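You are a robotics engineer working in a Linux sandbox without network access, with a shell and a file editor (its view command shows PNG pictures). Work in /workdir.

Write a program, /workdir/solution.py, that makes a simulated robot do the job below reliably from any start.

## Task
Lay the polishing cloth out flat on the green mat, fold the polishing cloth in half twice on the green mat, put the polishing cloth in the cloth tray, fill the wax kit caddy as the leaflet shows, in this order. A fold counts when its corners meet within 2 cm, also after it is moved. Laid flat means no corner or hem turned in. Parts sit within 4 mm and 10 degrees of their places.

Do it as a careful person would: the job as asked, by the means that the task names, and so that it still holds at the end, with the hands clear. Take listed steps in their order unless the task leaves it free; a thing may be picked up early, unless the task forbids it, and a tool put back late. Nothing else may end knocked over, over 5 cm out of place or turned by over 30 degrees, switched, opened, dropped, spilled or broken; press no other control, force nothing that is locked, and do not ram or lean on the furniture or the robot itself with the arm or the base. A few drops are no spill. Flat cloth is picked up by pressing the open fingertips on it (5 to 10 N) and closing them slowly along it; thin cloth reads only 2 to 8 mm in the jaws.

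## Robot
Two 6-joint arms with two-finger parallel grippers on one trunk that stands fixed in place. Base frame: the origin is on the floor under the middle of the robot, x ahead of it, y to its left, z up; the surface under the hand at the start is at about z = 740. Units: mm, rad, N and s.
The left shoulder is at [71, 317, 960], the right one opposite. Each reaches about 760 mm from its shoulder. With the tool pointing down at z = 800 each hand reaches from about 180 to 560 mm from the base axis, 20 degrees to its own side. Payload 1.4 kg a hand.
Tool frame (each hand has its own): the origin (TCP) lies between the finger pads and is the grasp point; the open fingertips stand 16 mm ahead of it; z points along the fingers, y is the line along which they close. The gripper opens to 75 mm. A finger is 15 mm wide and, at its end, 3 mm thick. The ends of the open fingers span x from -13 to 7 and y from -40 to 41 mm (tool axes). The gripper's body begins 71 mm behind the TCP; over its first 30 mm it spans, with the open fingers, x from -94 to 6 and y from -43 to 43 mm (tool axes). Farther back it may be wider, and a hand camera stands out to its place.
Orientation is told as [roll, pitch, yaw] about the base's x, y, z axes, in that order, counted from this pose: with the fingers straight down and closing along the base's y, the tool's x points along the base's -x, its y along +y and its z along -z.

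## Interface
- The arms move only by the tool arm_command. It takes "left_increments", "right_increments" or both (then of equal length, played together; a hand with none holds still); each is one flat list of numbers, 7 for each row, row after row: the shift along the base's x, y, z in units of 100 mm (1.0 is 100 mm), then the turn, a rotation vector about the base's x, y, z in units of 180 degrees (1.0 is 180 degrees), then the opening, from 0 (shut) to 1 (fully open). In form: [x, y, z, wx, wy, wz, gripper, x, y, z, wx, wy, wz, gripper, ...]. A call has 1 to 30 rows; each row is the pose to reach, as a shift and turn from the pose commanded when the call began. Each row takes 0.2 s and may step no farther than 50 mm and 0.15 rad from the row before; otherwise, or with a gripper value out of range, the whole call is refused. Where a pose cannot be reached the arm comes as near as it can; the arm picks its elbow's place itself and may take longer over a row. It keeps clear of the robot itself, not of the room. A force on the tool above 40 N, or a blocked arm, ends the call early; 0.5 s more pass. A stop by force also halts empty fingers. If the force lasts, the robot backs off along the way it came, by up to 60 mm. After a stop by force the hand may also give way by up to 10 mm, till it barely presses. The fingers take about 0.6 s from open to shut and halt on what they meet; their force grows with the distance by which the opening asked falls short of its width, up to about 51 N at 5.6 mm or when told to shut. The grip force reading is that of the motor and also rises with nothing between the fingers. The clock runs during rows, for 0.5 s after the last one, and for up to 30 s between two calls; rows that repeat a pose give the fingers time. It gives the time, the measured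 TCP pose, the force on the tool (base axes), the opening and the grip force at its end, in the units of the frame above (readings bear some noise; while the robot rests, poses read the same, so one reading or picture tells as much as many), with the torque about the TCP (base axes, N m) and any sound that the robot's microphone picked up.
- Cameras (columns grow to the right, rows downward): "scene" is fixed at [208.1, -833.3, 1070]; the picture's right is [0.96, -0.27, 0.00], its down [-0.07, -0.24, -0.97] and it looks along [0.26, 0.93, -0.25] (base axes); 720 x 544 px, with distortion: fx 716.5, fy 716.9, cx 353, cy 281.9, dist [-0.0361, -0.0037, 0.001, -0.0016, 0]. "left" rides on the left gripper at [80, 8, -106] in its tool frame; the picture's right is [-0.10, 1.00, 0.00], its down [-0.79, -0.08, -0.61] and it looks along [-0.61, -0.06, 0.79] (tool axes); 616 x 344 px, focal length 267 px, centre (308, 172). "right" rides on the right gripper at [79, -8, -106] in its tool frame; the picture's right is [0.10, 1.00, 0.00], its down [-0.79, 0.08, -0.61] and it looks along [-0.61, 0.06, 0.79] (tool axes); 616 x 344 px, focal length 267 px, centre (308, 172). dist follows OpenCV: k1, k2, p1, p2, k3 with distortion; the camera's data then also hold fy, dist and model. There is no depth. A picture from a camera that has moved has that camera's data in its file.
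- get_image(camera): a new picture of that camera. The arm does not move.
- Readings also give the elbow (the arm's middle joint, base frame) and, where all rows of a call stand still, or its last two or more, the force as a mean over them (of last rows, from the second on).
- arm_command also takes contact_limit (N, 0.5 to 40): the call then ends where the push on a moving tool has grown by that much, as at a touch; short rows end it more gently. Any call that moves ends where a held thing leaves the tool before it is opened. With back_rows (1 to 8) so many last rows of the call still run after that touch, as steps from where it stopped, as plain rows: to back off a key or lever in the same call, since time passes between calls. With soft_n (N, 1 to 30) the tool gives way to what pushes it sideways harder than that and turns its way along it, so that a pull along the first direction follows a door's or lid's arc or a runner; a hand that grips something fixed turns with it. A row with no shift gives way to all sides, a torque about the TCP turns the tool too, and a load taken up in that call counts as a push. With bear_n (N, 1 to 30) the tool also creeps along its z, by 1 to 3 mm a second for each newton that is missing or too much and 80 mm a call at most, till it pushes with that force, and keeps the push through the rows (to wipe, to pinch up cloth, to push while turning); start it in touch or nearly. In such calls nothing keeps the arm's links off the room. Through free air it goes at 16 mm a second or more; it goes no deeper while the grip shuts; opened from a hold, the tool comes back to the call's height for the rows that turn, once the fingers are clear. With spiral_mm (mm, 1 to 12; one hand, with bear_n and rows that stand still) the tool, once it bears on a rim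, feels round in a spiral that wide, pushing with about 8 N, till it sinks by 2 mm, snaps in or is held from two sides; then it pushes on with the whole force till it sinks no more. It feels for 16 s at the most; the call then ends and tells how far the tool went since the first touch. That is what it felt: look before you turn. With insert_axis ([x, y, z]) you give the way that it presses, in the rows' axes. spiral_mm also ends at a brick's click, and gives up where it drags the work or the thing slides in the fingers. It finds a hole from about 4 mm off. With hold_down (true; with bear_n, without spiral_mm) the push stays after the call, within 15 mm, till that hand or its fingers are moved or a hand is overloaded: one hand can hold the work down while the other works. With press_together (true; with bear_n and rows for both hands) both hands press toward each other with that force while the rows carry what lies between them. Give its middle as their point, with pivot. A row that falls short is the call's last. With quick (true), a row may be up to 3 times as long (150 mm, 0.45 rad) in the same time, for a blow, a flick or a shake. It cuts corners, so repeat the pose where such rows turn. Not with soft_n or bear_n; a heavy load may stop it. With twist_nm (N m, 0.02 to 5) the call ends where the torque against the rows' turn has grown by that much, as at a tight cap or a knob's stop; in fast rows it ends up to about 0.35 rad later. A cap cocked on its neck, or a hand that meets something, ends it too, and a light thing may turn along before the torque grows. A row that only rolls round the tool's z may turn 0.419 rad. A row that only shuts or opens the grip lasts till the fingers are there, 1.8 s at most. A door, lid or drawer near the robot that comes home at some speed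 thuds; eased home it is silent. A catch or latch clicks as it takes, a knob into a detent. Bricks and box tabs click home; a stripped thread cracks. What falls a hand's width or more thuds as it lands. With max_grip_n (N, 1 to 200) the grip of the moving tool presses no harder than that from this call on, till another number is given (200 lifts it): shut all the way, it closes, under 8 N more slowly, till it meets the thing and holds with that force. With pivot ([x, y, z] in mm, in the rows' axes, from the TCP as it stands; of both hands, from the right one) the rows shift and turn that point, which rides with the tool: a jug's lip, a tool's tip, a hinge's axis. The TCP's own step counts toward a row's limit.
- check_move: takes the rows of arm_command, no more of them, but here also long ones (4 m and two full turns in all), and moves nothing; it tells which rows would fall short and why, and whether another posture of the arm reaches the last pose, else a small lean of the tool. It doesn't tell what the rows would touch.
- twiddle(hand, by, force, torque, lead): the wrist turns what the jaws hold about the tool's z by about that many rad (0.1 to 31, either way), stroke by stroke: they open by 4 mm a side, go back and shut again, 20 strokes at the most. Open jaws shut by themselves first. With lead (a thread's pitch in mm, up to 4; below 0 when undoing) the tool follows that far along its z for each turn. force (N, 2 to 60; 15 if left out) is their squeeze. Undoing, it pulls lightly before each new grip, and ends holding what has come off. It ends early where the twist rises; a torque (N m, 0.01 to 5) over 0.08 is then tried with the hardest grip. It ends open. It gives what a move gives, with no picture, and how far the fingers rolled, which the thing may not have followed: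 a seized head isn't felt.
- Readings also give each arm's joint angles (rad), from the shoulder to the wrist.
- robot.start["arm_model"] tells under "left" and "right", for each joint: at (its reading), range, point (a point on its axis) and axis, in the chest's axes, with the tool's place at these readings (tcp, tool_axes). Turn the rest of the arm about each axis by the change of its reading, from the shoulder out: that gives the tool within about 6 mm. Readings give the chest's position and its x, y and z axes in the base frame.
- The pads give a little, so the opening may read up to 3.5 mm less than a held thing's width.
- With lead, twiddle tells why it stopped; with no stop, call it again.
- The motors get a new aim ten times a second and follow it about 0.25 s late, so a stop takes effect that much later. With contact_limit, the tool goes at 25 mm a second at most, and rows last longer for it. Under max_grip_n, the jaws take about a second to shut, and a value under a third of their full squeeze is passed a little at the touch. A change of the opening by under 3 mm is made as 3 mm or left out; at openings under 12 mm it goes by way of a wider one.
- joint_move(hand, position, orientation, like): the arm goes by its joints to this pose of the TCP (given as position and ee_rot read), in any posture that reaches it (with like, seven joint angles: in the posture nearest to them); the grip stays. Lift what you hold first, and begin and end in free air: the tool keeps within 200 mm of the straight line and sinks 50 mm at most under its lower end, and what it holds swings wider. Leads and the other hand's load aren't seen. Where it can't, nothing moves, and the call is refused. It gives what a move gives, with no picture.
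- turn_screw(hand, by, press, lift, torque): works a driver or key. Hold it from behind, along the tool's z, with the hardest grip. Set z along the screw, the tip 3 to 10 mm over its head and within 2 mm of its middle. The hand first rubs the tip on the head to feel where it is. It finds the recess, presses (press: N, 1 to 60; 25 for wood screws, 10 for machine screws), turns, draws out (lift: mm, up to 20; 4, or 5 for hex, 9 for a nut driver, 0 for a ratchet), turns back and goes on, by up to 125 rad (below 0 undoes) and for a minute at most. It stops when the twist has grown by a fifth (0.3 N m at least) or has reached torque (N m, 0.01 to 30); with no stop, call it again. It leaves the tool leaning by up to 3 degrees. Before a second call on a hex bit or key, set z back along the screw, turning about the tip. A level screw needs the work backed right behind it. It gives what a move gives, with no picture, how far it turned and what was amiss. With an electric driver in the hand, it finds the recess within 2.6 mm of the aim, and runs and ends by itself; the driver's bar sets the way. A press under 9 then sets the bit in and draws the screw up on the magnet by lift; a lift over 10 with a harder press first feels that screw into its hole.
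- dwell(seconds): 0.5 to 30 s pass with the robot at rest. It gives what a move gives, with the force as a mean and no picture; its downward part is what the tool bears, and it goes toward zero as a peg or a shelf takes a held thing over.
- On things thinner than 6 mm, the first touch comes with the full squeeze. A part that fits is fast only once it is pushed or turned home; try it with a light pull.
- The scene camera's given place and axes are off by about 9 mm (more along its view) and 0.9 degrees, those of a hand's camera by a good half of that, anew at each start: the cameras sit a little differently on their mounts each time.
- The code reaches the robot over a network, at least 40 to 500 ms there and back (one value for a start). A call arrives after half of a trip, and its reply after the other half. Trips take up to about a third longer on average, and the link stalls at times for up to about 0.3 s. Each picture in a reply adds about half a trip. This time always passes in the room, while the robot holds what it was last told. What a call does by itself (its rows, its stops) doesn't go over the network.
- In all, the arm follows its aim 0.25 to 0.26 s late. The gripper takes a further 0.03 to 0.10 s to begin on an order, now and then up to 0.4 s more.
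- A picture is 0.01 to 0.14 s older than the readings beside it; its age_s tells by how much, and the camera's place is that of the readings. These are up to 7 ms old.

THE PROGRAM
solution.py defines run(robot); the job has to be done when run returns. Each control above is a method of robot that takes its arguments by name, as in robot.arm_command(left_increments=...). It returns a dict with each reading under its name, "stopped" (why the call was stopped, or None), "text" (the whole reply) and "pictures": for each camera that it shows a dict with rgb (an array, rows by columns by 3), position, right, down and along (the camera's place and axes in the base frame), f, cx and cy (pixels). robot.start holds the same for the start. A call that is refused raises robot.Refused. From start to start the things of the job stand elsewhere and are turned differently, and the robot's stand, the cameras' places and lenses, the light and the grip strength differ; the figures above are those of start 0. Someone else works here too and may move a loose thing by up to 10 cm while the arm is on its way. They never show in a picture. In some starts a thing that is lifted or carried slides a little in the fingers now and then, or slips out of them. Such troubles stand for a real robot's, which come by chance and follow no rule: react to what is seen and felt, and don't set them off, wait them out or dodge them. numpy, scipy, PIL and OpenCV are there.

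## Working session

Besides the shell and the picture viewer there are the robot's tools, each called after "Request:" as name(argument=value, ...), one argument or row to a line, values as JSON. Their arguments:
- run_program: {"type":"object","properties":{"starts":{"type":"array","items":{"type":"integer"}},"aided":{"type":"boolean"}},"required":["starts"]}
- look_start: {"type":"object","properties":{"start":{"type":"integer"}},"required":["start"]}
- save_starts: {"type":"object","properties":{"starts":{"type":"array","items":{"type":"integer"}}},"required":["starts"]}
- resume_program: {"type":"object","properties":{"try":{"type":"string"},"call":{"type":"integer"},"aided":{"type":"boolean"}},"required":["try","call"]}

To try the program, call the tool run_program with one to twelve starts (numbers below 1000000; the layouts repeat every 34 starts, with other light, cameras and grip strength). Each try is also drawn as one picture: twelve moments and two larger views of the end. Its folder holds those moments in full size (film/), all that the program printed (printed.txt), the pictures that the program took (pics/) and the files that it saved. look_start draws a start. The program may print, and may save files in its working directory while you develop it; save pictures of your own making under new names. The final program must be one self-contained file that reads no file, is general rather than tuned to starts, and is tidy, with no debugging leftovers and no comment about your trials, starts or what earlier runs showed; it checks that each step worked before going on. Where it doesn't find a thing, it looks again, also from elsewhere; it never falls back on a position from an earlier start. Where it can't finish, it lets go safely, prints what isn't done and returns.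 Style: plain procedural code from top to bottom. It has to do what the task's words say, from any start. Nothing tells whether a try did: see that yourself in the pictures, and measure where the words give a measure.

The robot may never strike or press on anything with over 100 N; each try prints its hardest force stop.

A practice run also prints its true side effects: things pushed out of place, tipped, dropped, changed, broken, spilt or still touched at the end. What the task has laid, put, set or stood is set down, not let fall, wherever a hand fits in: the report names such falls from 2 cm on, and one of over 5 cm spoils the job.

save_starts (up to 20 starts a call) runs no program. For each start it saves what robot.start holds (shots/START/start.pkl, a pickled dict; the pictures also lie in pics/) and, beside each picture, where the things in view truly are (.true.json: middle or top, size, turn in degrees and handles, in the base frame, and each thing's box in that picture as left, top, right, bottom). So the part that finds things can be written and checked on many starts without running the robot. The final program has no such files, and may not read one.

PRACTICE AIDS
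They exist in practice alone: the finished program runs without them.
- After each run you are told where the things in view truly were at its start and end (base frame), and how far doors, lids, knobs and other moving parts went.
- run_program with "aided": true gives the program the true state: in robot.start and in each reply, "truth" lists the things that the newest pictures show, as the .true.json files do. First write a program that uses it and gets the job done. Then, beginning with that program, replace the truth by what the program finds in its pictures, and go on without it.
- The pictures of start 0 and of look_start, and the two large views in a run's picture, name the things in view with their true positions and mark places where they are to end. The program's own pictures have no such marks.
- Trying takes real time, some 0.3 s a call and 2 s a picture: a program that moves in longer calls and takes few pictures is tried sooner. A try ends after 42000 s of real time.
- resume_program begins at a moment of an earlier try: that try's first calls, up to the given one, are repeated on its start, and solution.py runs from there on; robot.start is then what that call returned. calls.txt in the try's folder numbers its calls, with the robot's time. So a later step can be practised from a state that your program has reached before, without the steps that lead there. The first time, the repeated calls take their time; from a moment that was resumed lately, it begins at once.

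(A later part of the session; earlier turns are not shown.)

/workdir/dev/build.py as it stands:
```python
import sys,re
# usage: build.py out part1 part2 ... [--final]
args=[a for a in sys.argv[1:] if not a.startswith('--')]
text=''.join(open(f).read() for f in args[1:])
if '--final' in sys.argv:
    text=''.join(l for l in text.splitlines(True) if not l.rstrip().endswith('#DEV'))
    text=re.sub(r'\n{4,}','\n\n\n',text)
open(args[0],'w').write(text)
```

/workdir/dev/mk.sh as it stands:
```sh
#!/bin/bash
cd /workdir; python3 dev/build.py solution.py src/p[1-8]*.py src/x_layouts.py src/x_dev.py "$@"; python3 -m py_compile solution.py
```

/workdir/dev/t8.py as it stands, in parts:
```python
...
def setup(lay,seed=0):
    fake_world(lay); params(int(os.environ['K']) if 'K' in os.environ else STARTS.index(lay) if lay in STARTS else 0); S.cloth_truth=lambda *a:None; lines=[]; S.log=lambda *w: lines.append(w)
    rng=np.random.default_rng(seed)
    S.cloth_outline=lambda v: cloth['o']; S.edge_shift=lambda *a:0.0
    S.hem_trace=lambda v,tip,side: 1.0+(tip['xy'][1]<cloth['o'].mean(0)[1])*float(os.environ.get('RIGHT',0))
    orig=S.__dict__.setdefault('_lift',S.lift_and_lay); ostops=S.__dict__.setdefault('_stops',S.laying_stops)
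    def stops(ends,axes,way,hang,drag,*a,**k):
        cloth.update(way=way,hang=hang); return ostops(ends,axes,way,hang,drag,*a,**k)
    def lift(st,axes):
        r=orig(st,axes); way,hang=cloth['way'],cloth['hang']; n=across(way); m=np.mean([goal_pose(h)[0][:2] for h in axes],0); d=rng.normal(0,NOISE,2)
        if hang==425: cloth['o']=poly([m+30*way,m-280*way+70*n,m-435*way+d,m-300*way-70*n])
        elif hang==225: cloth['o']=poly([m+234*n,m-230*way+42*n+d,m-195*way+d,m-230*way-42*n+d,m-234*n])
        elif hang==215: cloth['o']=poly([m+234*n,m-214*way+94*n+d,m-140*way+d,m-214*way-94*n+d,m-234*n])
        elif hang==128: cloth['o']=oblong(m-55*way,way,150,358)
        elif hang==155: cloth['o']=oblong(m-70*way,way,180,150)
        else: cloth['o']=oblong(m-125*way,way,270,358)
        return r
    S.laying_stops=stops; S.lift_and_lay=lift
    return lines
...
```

```bash
cd /workdir/dev; sed -i 's/S.cloth_outline=lambda v: cloth/S.cloth_outline=lambda v,*a: cloth/; s/S.hem_trace=lambda v,tip,side/S.hem_trace=lambda v,o,tip,side/; /again/{/attempt/d}' t8.py; time python3 t8.py 0 1 2 4 5 8 9 11 13 17 24 26 2>&1 | cut -c1-330
```

```text
0 [440. 100.] ['plan 5s'] sim 392 cpu 30  V2 LAY V2 LAY sh[0,0,0,0,0,0,-30] V2 LAY V2 LAY V3
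    [ACT brush,[[81.0,159.0],[81.0,-159.0]],,[(-75,0),(149,-8)]] V3
    [ACT brush,[[-65.0,159.0],[-65.0,-159.0]],,[(0,0),(60,0)]] V3
    [ACT strip,1.1]
    [ACT fold,0.3,[0.0,26.9],-140.0] V2
    [ACT fold2,right,1.3,[(l,0,40,-16,camera in 1.0 lean in -0.3),(r,0,40,40,camera in 0.8 lean in 0.6)]]
    [ACT stage,4,np.int64(0),5.0]
    [ACT span,144.2,5.0]
    [ACT lay2,0.6,[25.1,-25.1],-45.0] V2
    [ACT stow,8,0,-52.3,True] V2
1 [ 490. -200.] NO PLACE
2 [340. 150.] ['plan 37s'] sim 359 cpu 63  V2 LAY LAY sh[20,10,0,0,10,0,0] BEYOND V2 V2 LAY LAY V3
    [ACT brush,[[126.0,159.0],[126.0,-159.0]],,[(-90,0),(149,-12)]] V3
    [ACT brush,[[166.0,159.0],[166.0,-159.0]],,[(119,0),(135,-12)]] V2
    [ACT strip,2.4]
    [ACT fold,0.5,[20.0,-18.3],26.0] sh[30,40,0,0,0,0,0] V2
    [ACT fold2,left,1.9,[(l,0,26,-20,camera in -0.9 lean in 0.3),(r,0,26,40,camera in -0.8 lean in -0.6)]]
    [ACT stage,25,np.int64(45),7.0]
    [ACT span,141.4,7.0]
    [ACT lay2,0.9,[108.6,-7.5],-30.0] V2
    [ACT stow,8,0,-80.5,True] V2
4 [ 390. -100.] ['plan 7s'] sim 340 cpu 31  V2 LAY LAY V2 V2 LAY V2 LAY V3
    [ACT brush,[[93.0,159.0],[93.0,-159.0]],,[(-119,0),(14,0)]] V2
    [ACT brush,[[-53.0,159.0],[-53.0,-159.0]],,[(-75,0),(60,0)]] V3
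    [ACT strip,1.0]
    [ACT fold,0.3,[0.0,-26.9],140.0] V2
    [ACT fold2,left,0.8,[(l,0,319,24,camera in 0.9 lean in 0.4),(r,0,319,-32,camera in 0.8 lean in -0.5)]]
    [ACT stage,4,np.int64(0),5.0]
    [ACT span,144.3,5.0]
    [ACT lay2,0.8,[-25.1,-25.1],-135.0] V2
    [ACT stow,30,24,52.3,True] V2
5 [390. 100.] ['plan 9s'] sim 385 cpu 29  V2 LAY LAY V2 LAY LAY V3
    [ACT brush,[[93.0,159.0],[93.0,-159.0]],,[(0,0),(119,0)]] V3
    [ACT brush,[[-53.0,159.0],[-53.0,-159.0]],,[(-60,0),(74,0)]] V3
    [ACT strip,1.0]
    [ACT fold,0.5,[0.0,-26.9],-140.0] V2
    [ACT fold2,right,0.9,[(l,0,40,-32,camera in 0.8 lean in -0.5),(r,0,40,24,camera in 0.9 lean in 0.4)]]
    [ACT stage,4,np.int64(0),7.0]
    [ACT span,142.3,7.0]
    [ACT lay2,0.5,[60.1,-60.1],-45.0] V2
    [ACT stow,8,0,-59.1,True] V2
8 [ 490. -100.] ['plan 9s'] sim 356 cpu 25  V2 LAY V2 LAY V2 V2 LAY V2 LAY V2
    [ACT brush,[[81.0,159.0],[81.0,-159.0]],,[(-14,28),(119,-8)]] V3
    [ACT brush,[[-65.0,159.0],[-65.0,-159.0]],,[(-30,0),(14,0)]] V2
    [ACT strip,1.3]
    [ACT fold,0.8,[0.0,26.9],140.0] V2
    [ACT fold2,left,1.1,[(l,0,320,40,camera in 0.8 lean in 0.6),(r,0,140,24,camera in -0.9 lean in -0.4)]]
    [ACT stage,25,np.int64(45),7.0]
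    [ACT span,142.4,7.0]
    [ACT lay2,0.6,[-60.1,-60.1],-135.0] GAP14 GAP12 V2
    [ACT stow,8,0,59.1,True] V2
9 [440.   0.] ['plan 10s'] sim 338 cpu 28  V2 LAY V2 LAY V2 V2 LAY V3 LAY V3
    [ACT brush,[[81.0,159.0],[81.0,-159.0]],,[(0,12),(105,0)]] V3
    [ACT brush,[[-65.0,159.0],[-65.0,-159.0]],,[(-30,0),(30,0)]] V3
    [ACT strip,1.2]
    [ACT fold,0.4,[0.0,-26.9],140.0] V2
    [ACT fold2,left,1.1,[(l,0,320,40,camera in 0.8 lean in 0.6),(r,0,140,24,camera in -0.9 lean in -0.4)]]
    [ACT stage,4,np.int64(0),5.0]
    [ACT span,146.5,5.0]
    [ACT lay2,0.5,[-60.1,-60.1],-135.0] V2
    [ACT stow,8,0,59.1,True] V2
11 [390. 100.] ['plan 8s'] sim 357 cpu 28  V2 LAY LAY sh[0,0,0,0,0,0,-10] V2 LAY LAY V2
    [ACT brush,[[93.0,159.0],[93.0,-159.0]],,[(-30,0),(119,0)]] V3
    [ACT brush,[[-53.0,159.0],[-53.0,-159.0]],,[(-60,0),(74,0)]] V2
    [ACT strip,1.0]
    [ACT fold,0.4,[0.0,-26.9],-140.0] V2
    [ACT fold2,right,0.9,[(l,0,40,-32,camera in 0.8 lean in -0.5),(r,0,40,24,camera in 0.9 lean in 0.4)]]
    [ACT stage,4,np.int64(0),7.0]
    [ACT span,142.3,7.0]
    [ACT lay2,0.5,[60.1,-60.1],-45.0] V2
    [ACT stow,30,24,-59.1,True] V2
13 [390. 150.] ['plan 15s'] sim 359 cpu 35  V2 LAY LAY sh[20,10,0,0,0,0,0] V2 LAY V2 LAY V2
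    [ACT brush,[[93.0,159.0],[93.0,-159.0]],,[(0,0),(149,0)]] V3
    [ACT brush,[[-53.0,159.0],[-53.0,-159.0]],,[(-60,0),(74,0)]] V2
    [ACT strip,1.2]
    [ACT fold,0.6,[0.0,0.0],-128.0] V2
    [ACT fold2,right,0.9,[(l,0,52,-32,camera in 0.8 lean in -0.5),(r,0,52,24,camera in 0.9 lean in 0.4)]]
    [ACT stage,25,np.int64(45),7.0]
    [ACT span,140.2,7.0]
    [ACT lay2,0.6,[73.6,-42.5],-30.0] V2
    [ACT stow,8,0,-75.8,True] V2
17 [440.   0.] ['plan 11s'] sim 357 cpu 29  V2 LAY V2 LAY V2 V2 LAY V3 LAY V2
    [ACT brush,[[81.0,159.0],[81.0,-159.0]],,[(74,0),(105,0)]] V2
    [ACT brush,[[-65.0,159.0],[-65.0,-159.0]],,[(-45,0),(30,0)]] V2
    [ACT strip,1.2]
    [ACT fold,0.7,[0.0,-26.9],140.0] V2
    [ACT fold2,left,1.1,[(l,0,320,40,camera in 0.8 lean in 0.6),(r,0,140,24,camera in -0.9 lean in -0.4)]]
    [ACT stage,4,np.int64(0),5.0]
    [ACT span,146.5,5.0]
    [ACT lay2,0.5,[-60.1,-60.1],-135.0] V2
    [ACT stow,8,0,59.1,True] V2
24 [440. 150.] ['plan 8s', ('stow', False)] sim 329 cpu 31  V2 LAY V2 LAY sh[0,0,0,0,0,-20,-30] V2 LAY LAY V2
    [ACT brush,[[81.0,159.0],[81.0,-159.0]],,[(-105,0),(149,-16)]] V2
    [ACT brush,[[-65.0,159.0],[-65.0,-159.0]],,[(-14,0),(60,0)]] V3
    [ACT strip,1.1]
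    [ACT fold,0.5,[0.0,-26.9],-140.0] V2
    [ACT fold2,right,1.3,[(l,0,40,-16,camera in 1.0 lean in -0.3),(r,0,40,40,camera in 0.8 lean in 0.6)]]
    [ACT stage,4,np.int64(0),7.0]
    [ACT span,142.2,7.0]
    [ACT lay2,0.8,[25.1,-60.1],-45.0] GAP12 V2
    [ACT stow,8,0,-52.3,False]
    [ACT stow,12,0,-52.3,False] V2
26 [440. -50.] ['plan 3s'] sim 335 cpu 31  V2 LAY V2 LAY V2 V2 LAY V2 LAY V2
    [ACT brush,[[81.0,159.0],[81.0,-159.0]],,[(14,16),(90,0)]] V2
    [ACT brush,[[-65.0,159.0],[-65.0,-159.0]],,[(-60,0),(14,0)]] V2
    [ACT strip,0.9]
    [ACT fold,0.6,[0.0,-26.9],140.0] V2
    [ACT fold2,left,0.9,[(l,0,319,28,camera in 0.9 lean in 0.5),(r,0,319,-28,camera in 0.9 lean in -0.5)]]
    [ACT stage,25,np.int64(45),7.0]
    [ACT span,140.1,7.0]
    [ACT lay2,0.7,[-60.1,-60.1],-135.0] V2
    [ACT stow,30,24,59.1,True] V2
real	3m17.189s
user	6m6.639s
sys	0m8.668s
```

```bash
cd /workdir; sed -i 's/^STARTS = .*/STARTS = [0, 12, 2, 4, 5, 8, 9, 11, 13, 17, 19, 26]/' dev/e18.py; dev/mk.sh dev/e18.py
```

```text
(no output)
```

Request:
run_program(
  starts=[0,12,2,4,5,8,9,11,13,17,19,26],
  aided=true,
)

```text
start 0: the program ran to its end; ended at 422 s after 254 calls; force stops 0; side effects: none; picture: runs/022_start0/film.png
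truly, at the start (base frame, mm): polishing cloth middle [389.0, 99.0, 767.0], its own corners [[392.0, 162.0, 744.0], [471.0, 117.0, 750.0], [313.0, 26.0, 744.0], [366.0, 171.0, 752.0]], 24% lying open; green mat top [440.0, 100.0, 743.0], turned -90.0 degrees; tray top [440.0, -255.0, 744.0], turned -90.0 degrees; wax kit caddy middle [607.0, 544.0, 755.0], turned 47.0 degrees; polish bottle middle [419.0, 408.0, 797.0], turned 140.0 degrees; glass rinse bottle middle [284.0, 472.0, 795.0], turned 106.0 degrees; tire gel bottle middle [330.0, 388.0, 790.0], turned 35.0 degrees; detailing brush middle [695.0, 348.0, 806.0], turned -95.0 degrees; car wax tin middle [353.0, 685.0, 763.0], turned -129.0 degrees; buffing pad middle [408.0, 509.0, 767.0], turned -121.0 degrees; waxing pad middle [514.0, 367.0, 767.0], turned -111.0 degrees; cloth tray middle [440.0, -255.0, 754.0], turned -90.0 degrees
truly, at the end (base frame, mm): polishing cloth middle [425.0, 122.0, 755.0], its own corners [[421.0, 247.0, 744.0], [423.0, 225.0, 744.0], [384.0, 183.0, 744.0], [441.0, 224.0, 755.0]], 25% lying open; tray top [440.0, -255.0, 744.0], turned -90.0 degrees; wax kit caddy middle [607.0, 544.0, 755.0], turned 47.0 degrees; polish bottle middle [419.0, 408.0, 797.0], turned 140.0 degrees; glass rinse bottle middle [284.0, 472.0, 795.0], turned 106.0 degrees; tire gel bottle middle [330.0, 388.0, 790.0], turned 35.0 degrees; detailing brush middle [695.0, 348.0, 806.0], turned -95.0 degrees; car wax tin middle [353.0, 685.0, 763.0], turned -129.0 degrees; buffing pad middle [408.0, 509.0, 767.0], turned -121.0 degrees; waxing pad middle [527.0, 370.0, 767.0], turned -112.0 degrees; cloth tray middle [440.0, -255.0, 754.0], turned -90.0 degrees

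start 12: the program ran to its end; ended at 271 s after 130 calls; force stops 0; side effects: none; picture: runs/022_start12/film.png
truly, at the start (base frame, mm): polishing cloth middle [457.0, -191.0, 763.0], its own corners [[481.0, -133.0, 744.0], [550.0, -188.0, 753.0], [380.0, -238.0, 752.0], [435.0, -118.0, 744.0]], 27% lying open; green mat top [440.0, -150.0, 743.0], turned -90.0 degrees; tray top [440.0, -505.0, 744.0], turned -90.0 degrees; wax kit caddy middle [542.0, 205.0, 755.0], turned -92.0 degrees; polish bottle middle [393.0, 131.0, 797.0], turned 130.0 degrees; glass rinse bottle middle [499.0, 372.0, 795.0], turned -47.0 degrees; tire gel bottle middle [432.0, 261.0, 790.0], turned -68.0 degrees; detailing brush middle [665.0, 164.0, 806.0], turned -88.0 degrees; car wax tin middle [284.0, 114.0, 763.0], turned -74.0 degrees; buffing pad middle [426.0, 362.0, 767.0], turned 93.0 degrees; waxing pad middle [308.0, 233.0, 767.0], turned 11.0 degrees
truly, at the end (base frame, mm): polishing cloth middle [540.0, -191.0, 755.0], its own corners [[577.0, 25.0, 754.0], [538.0, -278.0, 747.0], [473.0, -368.0, 767.0], [506.0, -220.0, 782.0]], 29% lying open; green mat top [440.0, -150.0, 743.0], turned -90.0 degrees; tray top [440.0, -505.0, 744.0], turned -90.0 degrees; wax kit caddy middle [542.0, 205.0, 755.0], turned -92.0 degrees; polish bottle middle [393.0, 131.0, 797.0], turned 130.0 degrees; glass rinse bottle middle [499.0, 372.0, 795.0], turned -47.0 degrees; tire gel bottle middle [432.0, 261.0, 790.0], turned -68.0 degrees; detailing brush middle [665.0, 164.0, 806.0], turned -88.0 degrees; car wax tin middle [284.0, 114.0, 763.0], turned -74.0 degrees; buffing pad middle [426.0, 362.0, 767.0], turned 93.0 degrees; waxing pad middle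 [308.0, 233.0, 767.0], turned 11.0 degrees; cloth tray middle [440.0, -505.0, 754.0], turned -90.0 degrees; leaflet middle [752.0, -164.0, 873.0], turned -94.0 degrees

start 2: the program ran to its end; ended at 285 s after 163 calls; force stops 0; side effects: none; picture: runs/022_start2/film.png
truly, at the start (base frame, mm): polishing cloth middle [360.0, 182.0, 764.0], its own corners [[393.0, 230.0, 744.0], [458.0, 163.0, 760.0], [283.0, 141.0, 744.0], [343.0, 256.0, 744.0]], 27% lying open; green mat top [340.0, 150.0, 743.0], turned -90.0 degrees; tray top [340.0, -205.0, 744.0], turned -90.0 degrees; wax kit caddy middle [515.0, 562.0, 755.0], turned -155.0 degrees; polish bottle middle [380.0, 406.0, 797.0], turned 110.0 degrees; glass rinse bottle middle [315.0, 476.0, 795.0], turned -69.0 degrees; tire gel bottle middle [331.0, 599.0, 790.0], turned -42.0 degrees; detailing brush middle [576.0, 393.0, 806.0], turned -101.0 degrees; car wax tin middle [240.0, 410.0, 763.0], turned -86.0 degrees; buffing pad middle [251.0, 607.0, 767.0], turned 155.0 degrees; waxing pad middle [205.0, 516.0, 767.0], turned -77.0 degrees; cloth tray middle [340.0, -205.0, 754.0], turned -90.0 degrees; leaflet middle [665.0, 89.0, 873.0], turned -93.0 degrees
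truly, at the end (base frame, mm): polishing cloth middle [299.0, 175.0, 749.0], its own corners [[456.0, 226.0, 744.0], [225.0, -31.0, 744.0], [419.0, 133.0, 744.0], [232.0, 308.0, 744.0]], 50% lying open; green mat top [340.0, 150.0, 743.0], turned -90.0 degrees; tray top [340.0, -205.0, 744.0], turned -90.0 degrees; wax kit caddy middle [515.0, 562.0, 755.0], turned -155.0 degrees; polish bottle middle [380.0, 406.0, 797.0], turned 110.0 degrees; glass rinse bottle middle [315.0, 476.0, 795.0], turned -69.0 degrees; tire gel bottle middle [331.0, 599.0, 790.0], turned -42.0 degrees; detailing brush middle [595.0, 405.0, 802.0], turned -105.0 degrees; car wax tin middle [240.0, 410.0, 763.0], turned -86.0 degrees; buffing pad middle [251.0, 607.0, 767.0], turned 155.0 degrees; waxing pad middle [205.0, 516.0, 767.0], turned -77.0 degrees; cloth tray middle [340.0, -205.0, 754.0], turned -90.0 degrees; leaflet middle [665.0, 89.0, 873.0], turned -93.0 degrees

start 4: the program ran to its end; ended at 610 s after 346 calls; force stops 1, the hardest at 40 N; side effects: none; picture: runs/022_start4/film.png
truly, at the start (base frame, mm): polishing cloth middle [337.0, -153.0, 762.0], its own corners [[360.0, -83.0, 744.0], [425.0, -150.0, 751.0], [248.0, -175.0, 744.0], [312.0, -76.0, 744.0]], 24% lying open; green mat top [390.0, -100.0, 743.0], turned -90.0 degrees; tray top [390.0, -455.0, 744.0], turned -90.0 degrees; wax kit caddy middle [534.0, 318.0, 755.0], turned 103.0 degrees; polish bottle middle [380.0, 207.0, 797.0], turned 167.0 degrees; glass rinse bottle middle [318.0, 456.0, 795.0], turned 12.0 degrees; tire gel bottle middle [479.0, 145.0, 790.0], turned 3.0 degrees; detailing brush middle [617.0, 118.0, 806.0], turned -89.0 degrees; car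 wax tin middle [289.0, 181.0, 763.0], turned -95.0 degrees; buffing pad middle [256.0, 255.0, 767.0], turned 77.0 degrees; waxing pad middle [261.0, 346.0, 767.0], turned -127.0 degrees; drying block middle [617.0, 118.0, 755.0], turned -89.0 degrees; cloth tray middle [390.0, -455.0, 754.0], turned -90.0 degrees
truly, at the end (base frame, mm): polishing cloth middle [397.0, -412.0, 756.0], its own corners [[428.0, -373.0, 745.0], [481.0, -430.0, 757.0], [376.0, -275.0, 746.0], [378.0, -274.0, 744.0]], 30% lying open; green mat top [390.0, -100.0, 743.0], turned -90.0 degrees; wax kit caddy middle [534.0, 318.0, 755.0], turned 103.0 degrees; polish bottle middle [380.0, 207.0, 797.0], turned 167.0 degrees; glass rinse bottle middle [318.0, 456.0, 795.0], turned 12.0 degrees; tire gel bottle middle [479.0, 145.0, 790.0], turned 2.0 degrees; detailing brush middle [617.0, 118.0, 806.0], turned -89.0 degrees; car wax tin middle [289.0, 181.0, 763.0], turned -95.0 degrees; buffing pad middle [256.0, 255.0, 767.0], turned 77.0 degrees; waxing pad middle [261.0, 346.0, 767.0], turned -127.0 degrees; cloth tray middle [390.0, -455.0, 754.0], turned -90.0 degrees

start 5: the program ran to its end; ended at 535 s after 335 calls; force stops 0; side effects: none; picture: runs/022_start5/film.png
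truly, at the start (base frame, mm): polishing cloth middle [392.0, 108.0, 764.0], its own corners [[403.0, 176.0, 746.0], [485.0, 132.0, 750.0], [333.0, 54.0, 744.0], [378.0, 186.0, 746.0]], 26% lying open; green mat top [390.0, 100.0, 743.0], turned -90.0 degrees; tray top [390.0, -255.0, 744.0], turned -90.0 degrees; wax kit caddy middle [490.0, 491.0, 755.0], turned -90.0 degrees; polish bottle middle [371.0, 427.0, 797.0], turned -96.0 degrees; glass rinse bottle middle [369.0, 361.0, 795.0], turned 114.0 degrees; tire gel bottle middle [314.0, 484.0, 790.0], turned -84.0 degrees; detailing brush middle [652.0, 375.0, 806.0], turned -98.0 degrees; car wax tin middle [276.0, 388.0, 763.0], turned 148.0 degrees; buffing pad middle [371.0, 590.0, 767.0], turned 158.0 degrees; waxing pad middle [286.0, 560.0, 767.0], turned -135.0 degrees; cloth tray middle [390.0, -255.0, 754.0], turned -90.0 degrees
truly, at the end (base frame, mm): polishing cloth middle [371.0, -260.0, 755.0], its own corners [[423.0, -207.0, 745.0], [446.0, -209.0, 749.0], [462.0, -183.0, 745.0], [453.0, -191.0, 745.0]], 25% lying open; tray top [390.0, -255.0, 744.0], turned -90.0 degrees; wax kit caddy middle [490.0, 491.0, 755.0], turned -90.0 degrees; polish bottle middle [371.0, 427.0, 797.0], turned -96.0 degrees; glass rinse bottle middle [369.0, 361.0, 795.0], turned 114.0 degrees; tire gel bottle middle [314.0, 484.0, 790.0], turned -84.0 degrees; detailing brush middle [652.0, 375.0, 806.0], turned -98.0 degrees; car wax tin middle [276.0, 388.0, 763.0], turned 148.0 degrees; buffing pad middle [371.0, 590.0, 767.0], turned 158.0 degrees; waxing pad middle [286.0, 560.0, 767.0], turned -135.0 degrees; cloth tray middle [390.0, -255.0, 754.0], turned -90.0 degrees

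start 8: the program ran to its end; ended at 340 s after 154 calls; force stops 1, the hardest at 41 N; side effects: none; picture: runs/022_start8/film.png
truly, at the start (base frame, mm): polishing cloth middle [479.0, -138.0, 761.0], its own corners [[527.0, -86.0, 744.0], [574.0, -161.0, 752.0], [399.0, -151.0, 744.0], [495.0, -60.0, 744.0]], 28% lying open; green mat top [490.0, -100.0, 743.0], turned -90.0 degrees; tray top [490.0, -455.0, 744.0], turned -90.0 degrees; wax kit caddy middle [583.0, 339.0, 755.0], turned 77.0 degrees; polish bottle middle [435.0, 174.0, 797.0], turned -22.0 degrees; glass rinse bottle middle [376.0, 352.0, 795.0], turned -85.0 degrees; tire gel bottle middle [454.0, 421.0, 790.0], turned -177.0 degrees; detailing brush middle [727.0, 34.0, 806.0], turned -101.0 degrees; car wax tin middle [344.0, 203.0, 763.0], turned -68.0 degrees; buffing pad middle [345.0, 420.0, 767.0], turned 81.0 degrees; waxing pad middle [626.0, 159.0, 767.0], turned -121.0 degrees
truly, at the end (base frame, mm): polishing cloth middle [516.0, -133.0, 754.0], its own corners [[429.0, -74.0, 746.0], [592.0, -324.0, 744.0], [514.0, -141.0, 748.0], [472.0, 54.0, 744.0]], 47% lying open; green mat top [490.0, -100.0, 743.0], turned -90.0 degrees; tray top [490.0, -455.0, 744.0], turned -90.0 degrees; wax kit caddy middle [583.0, 339.0, 755.0], turned 77.0 degrees; polish bottle middle [435.0, 174.0, 797.0], turned -22.0 degrees; glass rinse bottle middle [376.0, 352.0, 795.0], turned -85.0 degrees; tire gel bottle middle [454.0, 421.0, 790.0], turned -177.0 degrees; detailing brush middle [727.0, 34.0, 806.0], turned -101.0 degrees; car wax tin middle [344.0, 203.0, 763.0], turned -68.0 degrees; buffing pad middle [345.0, 420.0, 767.0], turned 81.0 degrees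; waxing pad middle [626.0, 159.0, 767.0], turned -121.0 degrees; cloth tray middle [490.0, -455.0, 754.0], turned -90.0 degrees; leaflet middle [895.0, -128.0, 873.0], turned -87.0 degrees

start 9: the program ran to its end; ended at 547 s after 302 calls; force stops 0; side effects: none; picture: runs/022_start9/film.png
truly, at the start (base frame, mm): polishing cloth middle [438.0, 32.0, 762.0], its own corners [[487.0, 84.0, 744.0], [531.0, 5.0, 750.0], [352.0, 22.0, 744.0], [467.0, 112.0, 745.0]], 28% lying open; green mat top [440.0, 0.0, 743.0], turned -90.0 degrees; tray top [440.0, -355.0, 744.0], turned -90.0 degrees; wax kit caddy middle [600.0, 385.0, 755.0], turned 9.0 degrees; polish bottle middle [639.0, 75.0, 797.0], turned -17.0 degrees; glass rinse bottle middle [409.0, 434.0, 795.0], turned -153.0 degrees; tire gel bottle middle [395.0, 374.0, 790.0], turned -83.0 degrees; detailing brush middle [589.0, 256.0, 806.0], turned -91.0 degrees; car wax tin middle [407.0, 282.0, 763.0], turned -174.0 degrees; buffing pad middle [359.0, 531.0, 767.0], turned -110.0 degrees; waxing pad middle [321.0, 321.0, 767.0], turned 113.0 degrees; drying block middle [589.0, 256.0, 755.0], turned -91.0 degrees; cloth tray middle [440.0, -355.0, 754.0], turned -90.0 degrees
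truly, at the end (base frame, mm): polishing cloth middle [444.0, -345.0, 755.0], its own corners [[509.0, -250.0, 790.0], [466.0, -255.0, 746.0], [502.0, -303.0, 745.0], [433.0, -257.0, 778.0]], 28% lying open; green mat top [440.0, 0.0, 743.0], turned -90.0 degrees; tray top [435.0, -359.0, 744.0], turned -90.0 degrees; wax kit caddy middle [600.0, 385.0, 755.0], turned 9.0 degrees; polish bottle middle [639.0, 75.0, 797.0], turned -17.0 degrees; glass rinse bottle middle [409.0, 434.0, 795.0], turned -153.0 degrees; tire gel bottle middle [395.0, 374.0, 790.0], turned -83.0 degrees; detailing brush middle [589.0, 256.0, 806.0], turned -91.0 degrees; car wax tin middle [407.0, 282.0, 763.0], turned -174.0 degrees; buffing pad middle [359.0, 531.0, 767.0], turned -110.0 degrees; waxing pad middle [321.0, 321.0, 767.0], turned 113.0 degrees; cloth tray middle [435.0, -359.0, 754.0], turned -90.0 degrees

start 11: the program ran to its end; ended at 710 s after 399 calls; force stops 0; side effects: none; picture: runs/022_start11/film.png
truly, at the start (base frame, mm): polishing cloth middle [399.0, 140.0, 761.0], its own corners [[448.0, 189.0, 744.0], [494.0, 111.0, 754.0], [309.0, 128.0, 744.0], [421.0, 206.0, 755.0]], 28% lying open; green mat top [390.0, 100.0, 743.0], turned -90.0 degrees; tray top [390.0, -255.0, 744.0], turned -90.0 degrees; wax kit caddy middle [564.0, 542.0, 755.0], turned 125.0 degrees; polish bottle middle [287.0, 448.0, 797.0], turned -11.0 degrees; glass rinse bottle middle [485.0, 368.0, 795.0], turned 6.0 degrees; tire gel bottle middle [326.0, 585.0, 790.0], turned -135.0 degrees; detailing brush middle [624.0, 311.0, 806.0], turned -63.0 degrees; car wax tin middle [255.0, 365.0, 763.0], turned 3.0 degrees; buffing pad middle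 [357.0, 509.0, 767.0], turned 172.0 degrees; waxing pad middle [397.0, 376.0, 767.0], turned 150.0 degrees; cloth tray middle [390.0, -255.0, 754.0], turned -90.0 degrees; drying block middle [624.0, 311.0, 755.0], turned -63.0 degrees
truly, at the end (base frame, mm): polishing cloth middle [399.0, -179.0, 763.0], its own corners [[426.0, -149.0, 770.0], [432.0, -235.0, 745.0], [404.0, -57.0, 775.0], [397.0, -40.0, 758.0]], 29% lying open; green mat top [390.0, 100.0, 743.0], turned -90.0 degrees; wax kit caddy middle [564.0, 542.0, 755.0], turned 125.0 degrees; polish bottle middle [287.0, 448.0, 797.0], turned -11.0 degrees; glass rinse bottle middle [486.0, 367.0, 795.0], turned 9.0 degrees; tire gel bottle middle [326.0, 585.0, 790.0], turned -135.0 degrees; detailing brush middle [624.0, 311.0, 806.0], turned -63.0 degrees; car wax tin middle [255.0, 365.0, 763.0], turned 3.0 degrees; buffing pad middle [357.0, 509.0, 767.0], turned 172.0 degrees; waxing pad middle [382.0, 376.0, 767.0], turned 148.0 degrees; cloth tray middle [390.0, -255.0, 754.0], turned -90.0 degrees

start 13: the program ran to its end; ended at 557 s after 313 calls; force stops 0; side effects: none; picture: runs/022_start13/film.png
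truly, at the start (base frame, mm): polishing cloth middle [341.0, 65.0, 763.0], its own corners [[359.0, 125.0, 744.0], [430.0, 78.0, 750.0], [276.0, 23.0, 744.0], [317.0, 143.0, 744.0]], 26% lying open; green mat top [390.0, 150.0, 743.0], turned -90.0 degrees; tray top [390.0, -205.0, 744.0], turned -90.0 degrees; wax kit caddy middle [519.0, 603.0, 755.0], turned 67.0 degrees; polish bottle middle [352.0, 419.0, 797.0], turned -61.0 degrees; glass rinse bottle middle [362.0, 596.0, 795.0], turned -157.0 degrees; tire gel bottle middle [325.0, 708.0, 790.0], turned -68.0 degrees; detailing brush middle [671.0, 353.0, 806.0], turned -101.0 degrees; car wax tin middle [242.0, 445.0, 763.0], turned 123.0 degrees; buffing pad middle [257.0, 635.0, 767.0], turned -132.0 degrees; waxing pad middle [423.0, 413.0, 767.0], turned -173.0 degrees; cloth tray middle [390.0, -205.0, 754.0], turned -90.0 degrees
truly, at the end (base frame, mm): polishing cloth middle [387.0, -205.0, 754.0], its own corners [[475.0, -192.0, 745.0], [441.0, -147.0, 763.0], [452.0, -120.0, 745.0], [485.0, -207.0, 755.0]], 24% lying open; green mat top [390.0, 150.0, 743.0], turned -90.0 degrees; tray top [390.0, -205.0, 744.0], turned -90.0 degrees; wax kit caddy middle [519.0, 603.0, 755.0], turned 67.0 degrees; polish bottle middle [352.0, 419.0, 797.0], turned -61.0 degrees; glass rinse bottle middle [362.0, 596.0, 795.0], turned -157.0 degrees; tire gel bottle middle [325.0, 708.0, 790.0], turned -68.0 degrees; detailing brush middle [671.0, 353.0, 806.0], turned -101.0 degrees; car wax tin middle [242.0, 445.0, 763.0], turned 123.0 degrees; buffing pad middle [257.0, 635.0, 767.0], turned -132.0 degrees; waxing pad middle [423.0, 413.0, 767.0], turned -173.0 degrees; cloth tray middle [390.0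, -205.0, 754.0], turned -90.0 degrees

start 17: the program ran to its end; ended at 488 s after 245 calls; force stops 0; side effects: none; picture: runs/022_start17/film.png
truly, at the start (base frame, mm): polishing cloth middle [447.0, -37.0, 770.0], its own corners [[482.0, 27.0, 744.0], [528.0, -44.0, 751.0], [339.0, -47.0, 744.0], [471.0, 24.0, 754.0]], 21% lying open; green mat top [440.0, 0.0, 743.0], turned -90.0 degrees; tray top [440.0, -355.0, 744.0], turned -90.0 degrees; wax kit caddy middle [545.0, 350.0, 755.0], turned -94.0 degrees; polish bottle middle [381.0, 245.0, 797.0], turned 162.0 degrees; glass rinse bottle middle [327.0, 415.0, 795.0], turned 177.0 degrees; tire gel bottle middle [396.0, 434.0, 790.0], turned -7.0 degrees; detailing brush middle [713.0, 261.0, 806.0], turned -107.0 degrees; car wax tin middle [305.0, 335.0, 763.0], turned 131.0 degrees; buffing pad middle [418.0, 365.0, 767.0], turned 66.0 degrees; waxing pad middle [450.0, 518.0, 767.0], turned -145.0 degrees; cloth tray middle [440.0, -355.0, 754.0], turned -90.0 degrees
truly, at the end (base frame, mm): polishing cloth middle [466.0, 35.0, 750.0], its own corners [[618.0, -69.0, 745.0], [415.0, 217.0, 747.0], [397.0, 191.0, 744.0], [620.0, -75.0, 744.0]], 47% lying open; green mat top [440.0, 0.0, 743.0], turned -90.0 degrees; tray top [440.0, -355.0, 744.0], turned -90.0 degrees; wax kit caddy middle [545.0, 350.0, 755.0], turned -94.0 degrees; polish bottle middle [381.0, 245.0, 797.0], turned 162.0 degrees; glass rinse bottle middle [327.0, 415.0, 795.0], turned 177.0 degrees; tire gel bottle middle [396.0, 434.0, 790.0], turned -7.0 degrees; detailing brush middle [713.0, 261.0, 806.0], turned -107.0 degrees; car wax tin middle [305.0, 335.0, 763.0], turned 131.0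 degrees; buffing pad middle [418.0, 365.0, 767.0], turned 66.0 degrees; waxing pad middle [450.0, 518.0, 767.0], turned -145.0 degrees; drying block middle [713.0, 261.0, 755.0], turned -107.0 degrees

start 19: the program ran to its end; ended at 593 s after 364 calls; force stops 0; side effects: none; picture: runs/022_start19/film.png
truly, at the start (base frame, mm): polishing cloth middle [452.0, 128.0, 762.0], its own corners [[452.0, 198.0, 744.0], [541.0, 162.0, 747.0], [368.0, 70.0, 744.0], [358.0, 188.0, 744.0]], 29% lying open; green mat top [440.0, 100.0, 743.0], turned -90.0 degrees; tray top [440.0, -255.0, 744.0], turned -90.0 degrees; wax kit caddy middle [583.0, 592.0, 755.0], turned -121.0 degrees; polish bottle middle [401.0, 608.0, 797.0], turned 17.0 degrees; glass rinse bottle middle [309.0, 662.0, 795.0], turned -104.0 degrees; tire gel bottle middle [588.0, 362.0, 790.0], turned 121.0 degrees; detailing brush middle [658.0, 344.0, 806.0], turned -98.0 degrees; car wax tin middle [349.0, 372.0, 763.0], turned -154.0 degrees; buffing pad middle [414.0, 499.0, 767.0], turned -99.0 degrees; waxing pad middle [444.0, 392.0, 767.0], turned -4.0 degrees; cloth tray middle [440.0, -255.0, 754.0], turned -90.0 degrees; drying block middle [658.0, 344.0, 755.0], turned -98.0 degrees
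truly, at the end (base frame, mm): polishing cloth middle [440.0, -244.0, 757.0], its own corners [[514.0, -205.0, 746.0], [501.0, -222.0, 759.0], [491.0, -131.0, 783.0], [483.0, -144.0, 771.0]], 26% lying open; green mat top [440.0, 100.0, 743.0], turned -90.0 degrees; tray top [440.0, -255.0, 744.0], turned -90.0 degrees; wax kit caddy middle [583.0, 592.0, 755.0], turned -121.0 degrees; polish bottle middle [401.0, 608.0, 797.0], turned 17.0 degrees; glass rinse bottle middle [309.0, 662.0, 795.0], turned -104.0 degrees; tire gel bottle middle [588.0, 362.0, 790.0], turned 121.0 degrees; detailing brush middle [658.0, 344.0, 806.0], turned -98.0 degrees; car wax tin middle [349.0, 372.0, 763.0], turned -154.0 degrees; buffing pad middle [414.0, 499.0, 767.0], turned -99.0 degrees; waxing pad middle [444.0, 392.0, 767.0], turned -4.0 degrees; cloth tray middle [440.0, -255.0, 754.0], turned -90.0 degrees

start 26: the program ran to its end; ended at 550 s after 329 calls; force stops 0; side effects: none; picture: runs/022_start26/film.png
truly, at the start (base frame, mm): polishing cloth middle [388.0, -115.0, 766.0], its own corners [[379.0, -45.0, 744.0], [471.0, -80.0, 745.0], [307.0, -186.0, 744.0], [374.0, -54.0, 745.0]], 25% lying open; tray top [440.0, -405.0, 744.0], turned -90.0 degrees; wax kit caddy middle [644.0, 324.0, 755.0], turned 171.0 degrees; polish bottle middle [457.0, 211.0, 797.0], turned -174.0 degrees; glass rinse bottle middle [318.0, 467.0, 795.0], turned -76.0 degrees; tire gel bottle middle [686.0, 51.0, 790.0], turned 159.0 degrees; detailing brush middle [665.0, 170.0, 806.0], turned -105.0 degrees; car wax tin middle [433.0, 311.0, 763.0], turned 155.0 degrees; buffing pad middle [396.0, 393.0, 767.0], turned 175.0 degrees; waxing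 pad middle [296.0, 292.0, 767.0], turned 22.0 degrees; cloth tray middle [440.0, -405.0, 754.0], turned -90.0 degrees
truly, at the end (base frame, mm): polishing cloth middle [418.0, -80.0, 753.0], its own corners [[499.0, -45.0, 744.0], [510.0, -64.0, 752.0], [539.0, -98.0, 745.0], [531.0, -99.0, 744.0]], 27% lying open; green mat top [440.0, -50.0, 743.0], turned -90.0 degrees; tray top [440.0, -405.0, 744.0], turned -90.0 degrees; wax kit caddy middle [644.0, 324.0, 755.0], turned 171.0 degrees; polish bottle middle [457.0, 211.0, 797.0], turned -174.0 degrees; glass rinse bottle middle [318.0, 467.0, 795.0], turned -76.0 degrees; tire gel bottle middle [686.0, 51.0, 790.0], turned 159.0 degrees; detailing brush middle [665.0, 170.0, 806.0], turned -105.0 degrees; car wax tin middle [433.0, 311.0, 763.0], turned 155.0 degrees; buffing pad middle [396.0, 393.0, 767.0], turned 175.0 degrees; waxing pad middle [296.0, 292.0, 767.0], turned 22.0 degrees; cloth tray middle [440.0, -405.0, 754.0], turned -90.0 degrees
```

```bash
cd /workdir/runs; for s in 0 12 2 4 5 8 9 11 13 17 19 26; do echo "== $s"; grep -E "PARAMS" 022_start$s/log.txt | cut -c14-150; grep -E "DONE|TROUBLE|GIVEUP|CORNERS|FLAT|TEXT" 022_start$s/log.txt | sed -E 's/CORNERS \[\[.*\]\] //' | cut -c1-120 | tr -s ' ' | tr '\n' ';' | cut -c1-1300; echo; done
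```

```text
== 0
layout 0 PARAMS [2, ((0, 42), (4, 26), (26, 3)), 12, 0, 0, ((4, 0, 5.0), (4, 0, 8.0), (25, 40, 9.0)), ((8, 0, 8.0, 0), (12, 0, 8.0, 0)), 
 48.3 129 TEXT stopped in row 6 (left hand): the held thing left the tool; the commanded pose is now the measured o; 178.6 1117 TEXT stopped in row 4 (left hand): the held thing left the tool; the commanded pose is now the measured o; 180.8 1138 TEXT stopped in row 6 (left hand): the held thing left the tool; the commanded pose is now the measured o; 205.6 1342 TEXT stopped in row 12 (right hand): the held thing left the tool; the commanded pose is now the measured; 207.9 1369 TEXT stopped in row 8 (right hand): the held thing left the tool; the commanded pose is now the measured ; 229.8 1558 TEXT None ['left hand out of reach, approached as far as the arm can: row 3 (row 3: the arm would meet th; 231.3 1569 TEXT None ['left hand out of reach, approached as far as the arm can: row 1 (row 1: the arm would meet th; 265.1 1866 DONE chain True; 281.9 1916 sides [352. 297. 349. 294.] [456. 461.] area 0.975; 281.9 1916 sides [352. 297. 349. 294.] [456. 461.] area 0.975; 281.9 1916 FLAT; 307.2 2003 TEXT stopped in row 2 (right hand): the held thing left the tool; the commanded pose is now the measured ; 324.4 2152 DONE fold1 True; 335.3 2176 sides [350. 148. 356. 146.] [383. 382.] area 0.492; 351.0 2237 TEXT stopped in row 4 (right hand): the held thing left the tool; the commanded pose

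== 12
layout 12 PARAMS [2, ((0, 57), (10, 39), (45, 4)), 12, 0, 11, ((4, 0, 7.0), (4, 0, 10.0), (25, 40, 10.0)), ((8, 0, 8.0, 0), (12, 0, 8.0, 
 103.3 558 TEXT stopped in row 18 (right hand): the held thing left the tool; the commanded pose is now the measured; 196.3 1276 TEXT stopped in row 4 (left hand): the held thing left the tool; the commanded pose is now the measured o; 199.2 1300 TEXT stopped in row 10 (left hand): the held thing left the tool; the commanded pose is now the measured ; 201.3 1320 TEXT stopped in row 6 (left hand): the held thing left the tool; the commanded pose is now the measured o; 258.6 1672 DONE chain False; 270.0 1698 sides [412. 57. 391. 15.] [389. 416.] area 0.270; 270.0 1698 sides [412. 57. 391. 15.] [389. 416.] area 0.270; 270.0 1698 NOT FLAT;

== 2
layout 2 PARAMS [1, ((0, 42), (4, 26), (26, 3)), 12, 0, 0, ((25, 45, 7.0), (25, 45, 10.0), (8, 60, 10.0)), ((8, 0, 8.0, 0), (12, 0, 8.0, 
 269.2 1794 TEXT None ["left hand out of reach, approached as far as the arm can: row 1 (row 1: the arm would meet th; 275.4 1865 DONE chain True; 284.6 1893 sides [388. 248. 110. 260.] [299. 347.] area 0.482; 284.6 1893 sides [388. 248. 110. 260.] [299. 347.] area 0.482; 284.6 1893 NOT FLAT;

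== 4
layout 4 PARAMS [1, ((0, 57), (10, 39), (45, 4)), 12, 0, 0, ((4, 0, 5.0), (4, 0, 8.0), (25, 40, 9.0)), ((30, 24, 5.0, 0), (8, 0, 8.0, 0))
 333.5 2236 DONE chain True; 346.0 2272 sides [362. 220. 350. 241.] [441. 406.] area 0.795; 367.8 2368 DONE p True; 378.4 2391 sides [360. 227. 352. 245.] [443. 410.] area 0.804; 401.0 2492 DONE p True; 415.6 2521 sides [352. 247. 352. 250.] [434. 428.] area 0.831; 415.6 2521 NOT FLAT; 466.6 2805 DONE fold1 True; 478.1 2830 sides [358. 158. 355. 157.] [391. 388.] area 0.554; 493.2 2861 TEXT stopped in row 4 (left hand): the force on the tool passed its limit at 40 N (the readings are from ; 549.2 3327 DONE fold2 True; 557.9 3347 sides [160. 166. 160. 176.] [231. 238.] area 0.266; 607.4 3658 DONE stow True;

== 5
layout 5 PARAMS [2, ((0, 42), (4, 26), (26, 3)), 12, 0, 11, ((4, 0, 7.0), (4, 0, 10.0), (25, 40, 10.0)), ((8, 0, 8.0, 0), (12, 0, 8.0, 0)
 104.9 536 TEXT stopped in row 12 (left hand): the held thing left the tool; the commanded pose is now the measured ; 108.4 565 TEXT stopped in row 10 (left hand): the held thing left the tool; the commanded pose is now the measured ; 151.4 973 TEXT stopped in row 16 (right hand): the held thing left the tool; the commanded pose is now the measured; 203.7 1271 TEXT stopped in row 4 (left hand): the held thing left the tool; the commanded pose is now the measured o; 290.1 2054 TEXT None ["left hand out of reach, approached as far as the arm can: row 2 (row 2: the arm would meet th; 295.8 2095 DONE chain True; 309.5 2127 sides [357. 294. 340. 279.] [444. 458.] area 0.949; 328.9 2216 DONE p True; 341.5 2252 sides [357. 296. 342. 292.] [455. 458.] area 0.973; 358.9 2329 DONE p True; 372.2 2354 sides [356. 296. 345. 293.] [456. 460.] area 0.975; 372.2 2354 FLAT; 411.4 2562 DONE fold1 True; 422.4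 2588 sides [353. 143. 357. 144.] [383. 383.] area 0.492; 450.6 2710 TEXT stopped in row 6 (right hand): the held thing left the tool; the commanded pose is now the measured ; 470.3 2854 TEXT stopped in row 12 (left hand): the held thing left the tool; the commanded pose is now the measured ; 473.5 2879 TEXT stopped in row 12 (left hand): the held thing left the tool; the commanded pose is now 

== 8
layout 8 PARAMS [2, ((0, 57), (10, 39), (45, 4)), 12, 0, 0, ((25, 45, 7.0), (25, 45, 10.0), (8, 60, 10.0)), ((8, 0, 8.0, 0), (12, 0, 8.0,
 56.1 135 TEXT stopped in row 4 (right hand): the held thing left the tool; the commanded pose is now the measured ; 115.4 578 TEXT stopped in row 6 (right hand): the held thing left the tool; the commanded pose is now the measured ; 118.9 613 TEXT stopped in row 10 (right hand): the held thing left the tool; the commanded pose is now the measured; 176.9 1057 TEXT stopped in row 18 (right hand): the held thing left the tool; the commanded pose is now the measured; 205.1 1172 TEXT stopped in row 22 (right hand): the held thing left the tool; the commanded pose is now the measured; 256.7 1510 TEXT stopped in row 4 (right hand): the force on the tool passed its limit at 41 N (the readings are from; 288.0 1624 TEXT stopped in row 8 (right hand): the held thing left the tool; the commanded pose is now the measured ; 323.7 1762 DONE chain False; 338.8 1799 sides [215. 306. 34. 395.] [406. 314.] area 0.460; 338.8 1799 sides [215. 306. 34. 395.] [406. 314.] area 0.460; 338.8 1799 NOT FLAT;

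== 9
layout 9 PARAMS [1, ((0, 42), (4, 26), (26, 3)), 12, 1, 0, ((4, 0, 5.0), (4, 0, 8.0), (25, 40, 9.0)), ((8, 0, 8.0, 0), (12, 0, 8.0, 0)), 
 111.7 520 TEXT stopped in row 3 (right hand): the held thing left the tool; the commanded pose is now the measured ; 164.8 795 TEXT stopped in row 3 (right hand): the held thing left the tool; the commanded pose is now the measured ; 224.5 1243 TEXT stopped in row 3 (left hand): the held thing left the tool; the commanded pose is now the measured o; 370.2 2307 DONE chain True; 386.2 2341 sides [355. 291. 352. 296.] [459. 460.] area 0.975; 386.2 2341 sides [355. 291. 352. 296.] [459. 460.] area 0.975; 386.2 2341 FLAT; 437.6 2557 DONE fold1 True; 448.8 2585 sides [144. 354. 147. 355.] [387. 379.] area 0.503; 502.4 2952 DONE fold2 True; 513.5 2975 sides [178. 145. 162. 147.] [217. 231.] area 0.268; 544.2 3195 DONE stow True;

== 11
layout 11 PARAMS [1, ((0, 57), (10, 39), (45, 4)), 12, 1, 11, ((4, 0, 7.0), (4, 0, 10.0), (25, 40, 10.0)), ((30, 24, 5.0, 0), (8, 0, 8.0,
 206.7 1248 DONE chain False; 424.6 2709 DONE chain True; 436.5 2738 sides [361. 227. 345. 228.] [410. 429.] area 0.759; 459.1 2850 DONE p True; 471.6 2877 sides [361. 253. 348. 219.] [410. 440.] area 0.794; 494.0 2957 DONE p True; 507.1 2982 sides [351. 274. 351. 232.] [421. 443.] area 0.842; 507.1 2982 NOT FLAT; 545.5 3184 DONE fold1 True; 555.1 3209 sides [349. 136. 357. 143.] [379. 380.] area 0.468; 640.3 3746 DONE fold2 True; 648.5 3764 sides [175. 129. 159. 138.] [210. 217.] area 0.238; 707.2 4135 DONE stow True;

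== 13
layout 13 PARAMS [2, ((0, 42), (4, 26), (26, 3)), 12, 1, 0, ((25, 45, 7.0), (25, 45, 10.0), (8, 60, 10.0)), ((8, 0, 8.0, 0), (12, 0, 8.0,
 47.4 154 TEXT stopped in row 16 (left hand): the held thing left the tool; the commanded pose is now the measured ; 84.3 431 TEXT stopped in row 8 (left hand): the held thing left the tool; the commanded pose is now the measured o; 88.0 472 TEXT stopped in row 14 (left hand): the held thing left the tool; the commanded pose is now the measured ; 108.5 586 TEXT stopped in row 12 (left hand): the held thing left the tool; the commanded pose is now the measured ; 149.2 975 TEXT stopped in row 22 (right hand): the held thing left the tool; the commanded pose is now the measured; 207.8 1290 TEXT stopped in row 8 (right hand): the held thing left the tool; the commanded pose is now the measured ; 232.3 1505 TEXT stopped in row 8 (left hand): the held thing left the tool; the commanded pose is now the measured o; 287.3 1934 TEXT stopped in row 22 (right hand): the held thing left the tool; the commanded pose is now the measured; 307.5 2099 TEXT None ["left hand out of reach, approached as far as the arm can: row 1 (row 1: the arm would meet th; 314.1 2149 DONE chain True; 329.4 2188 sides [356. 295. 345. 275.] [451. 453.] area 0.955; 352.5 2303 DONE p True; 369.6 2351 sides [356. 295. 351. 291.] [458. 461.] area 0.986; 369.6 2351 sides [356. 295. 351. 291.] [458. 461.] area 0.986; 369.

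== 17
layout 17 PARAMS [2, ((0, 57), (10, 39), (45, 4)), 12, 1, 0, ((4, 0, 5.0), (4, 0, 8.0), (25, 40, 9.0)), ((8, 0, 8.0, 0), (12, 0, 8.0, 0))
 60.2 158 TEXT stopped in row 14 (right hand): the held thing left the tool; the commanded pose is now the measured; 103.6 479 TEXT stopped in row 6 (right hand): the held thing left the tool; the commanded pose is now the measured ; 106.2 501 TEXT stopped in row 8 (right hand): the held thing left the tool; the commanded pose is now the measured ; 231.9 1465 TEXT stopped in row 4 (right hand): the held thing left the tool; the commanded pose is now the measured ; 240.2 1539 TEXT None ['left hand out of reach, approached as far as the arm can: row 3 (row 3: the arm would meet th; 278.1 1845 TEXT stopped in row 8 (left hand): the held thing left the tool; the commanded pose is now the measured o; 281.1 1875 TEXT stopped in row 10 (left hand): the held thing left the tool; the commanded pose is now the measured ; 312.1 2146 DONE chain True; 325.2 2181 sides [364. 290. 352. 245.] [427. 465.] area 0.886; 355.2 2302 DONE p True; 371.1 2336 sides [364. 291. 354. 246.] [428. 467.] area 0.889; 395.4 2411 DONE p True; 412.3 2448 sides [362. 290. 355. 250.] [427. 468.] area 0.888; 412.3 2448 NOT FLAT; 448.3 2573 TEXT stopped in row 8 (left hand): the held thing left the tool; the commanded pose is now the measured o; 462.7 2689 TEXT stopped in row 11 (left hand): the held thing left the to

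== 19
layout 19 PARAMS [1, ((0, 42), (4, 26), (26, 3)), 12, 1, 11, ((4, 0, 7.0), (4, 0, 10.0), (25, 40, 10.0)), ((8, 0, 8.0, 0), (12, 0, 8.0, 0
 317.7 2105 DONE chain True; 332.3 2141 sides [356. 294. 342. 289.] [466. 444.] area 0.958; 353.7 2231 DONE p True; 369.5 2276 sides [358. 296. 343. 293.] [465. 451.] area 0.975; 391.0 2375 DONE p True; 403.9 2402 sides [358. 297. 347. 297.] [464. 458.] area 0.983; 403.9 2402 FLAT; 446.4 2632 DONE fold1 True; 458.3 2660 sides [146. 354. 126. 354.] [383. 376.] area 0.487; 540.0 3209 DONE fold2 True; 549.5 3234 sides [177. 136. 173. 132.] [223. 219.] area 0.246; 590.5 3503 DONE stow True;

== 26
layout 26 PARAMS [1, ((0, 57), (10, 39), (45, 4)), 12, 1, 0, ((25, 45, 7.0), (25, 45, 10.0), (8, 60, 10.0)), ((30, 24, 5.0, 0), (8, 0, 8.
 268.3 1782 DONE chain True; 283.6 1827 sides [352. 235. 347. 232.] [415. 425.] area 0.794; 308.6 1964 DONE p True; 321.6 1992 sides [360. 236. 347. 291.] [454. 425.] area 0.924; 346.4 2091 DONE p True; 361.4 2124 sides [363. 232. 348. 294.] [456. 426.] area 0.908; 361.4 2124 NOT FLAT; 397.5 2352 DONE fold1 True; 410.3 2376 sides [350. 129. 372. 146.] [384. 388.] area 0.497; 489.2 2867 DONE fold2 True; 498.9 2891 sides [141. 154. 180. 165.] [220. 230.] area 0.255; 541.8 3140 TEXT stopped in row 3 (right hand): the held thing left the tool; the commanded pose is now the measured ; 546.2 3155 DONE stow False;
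```

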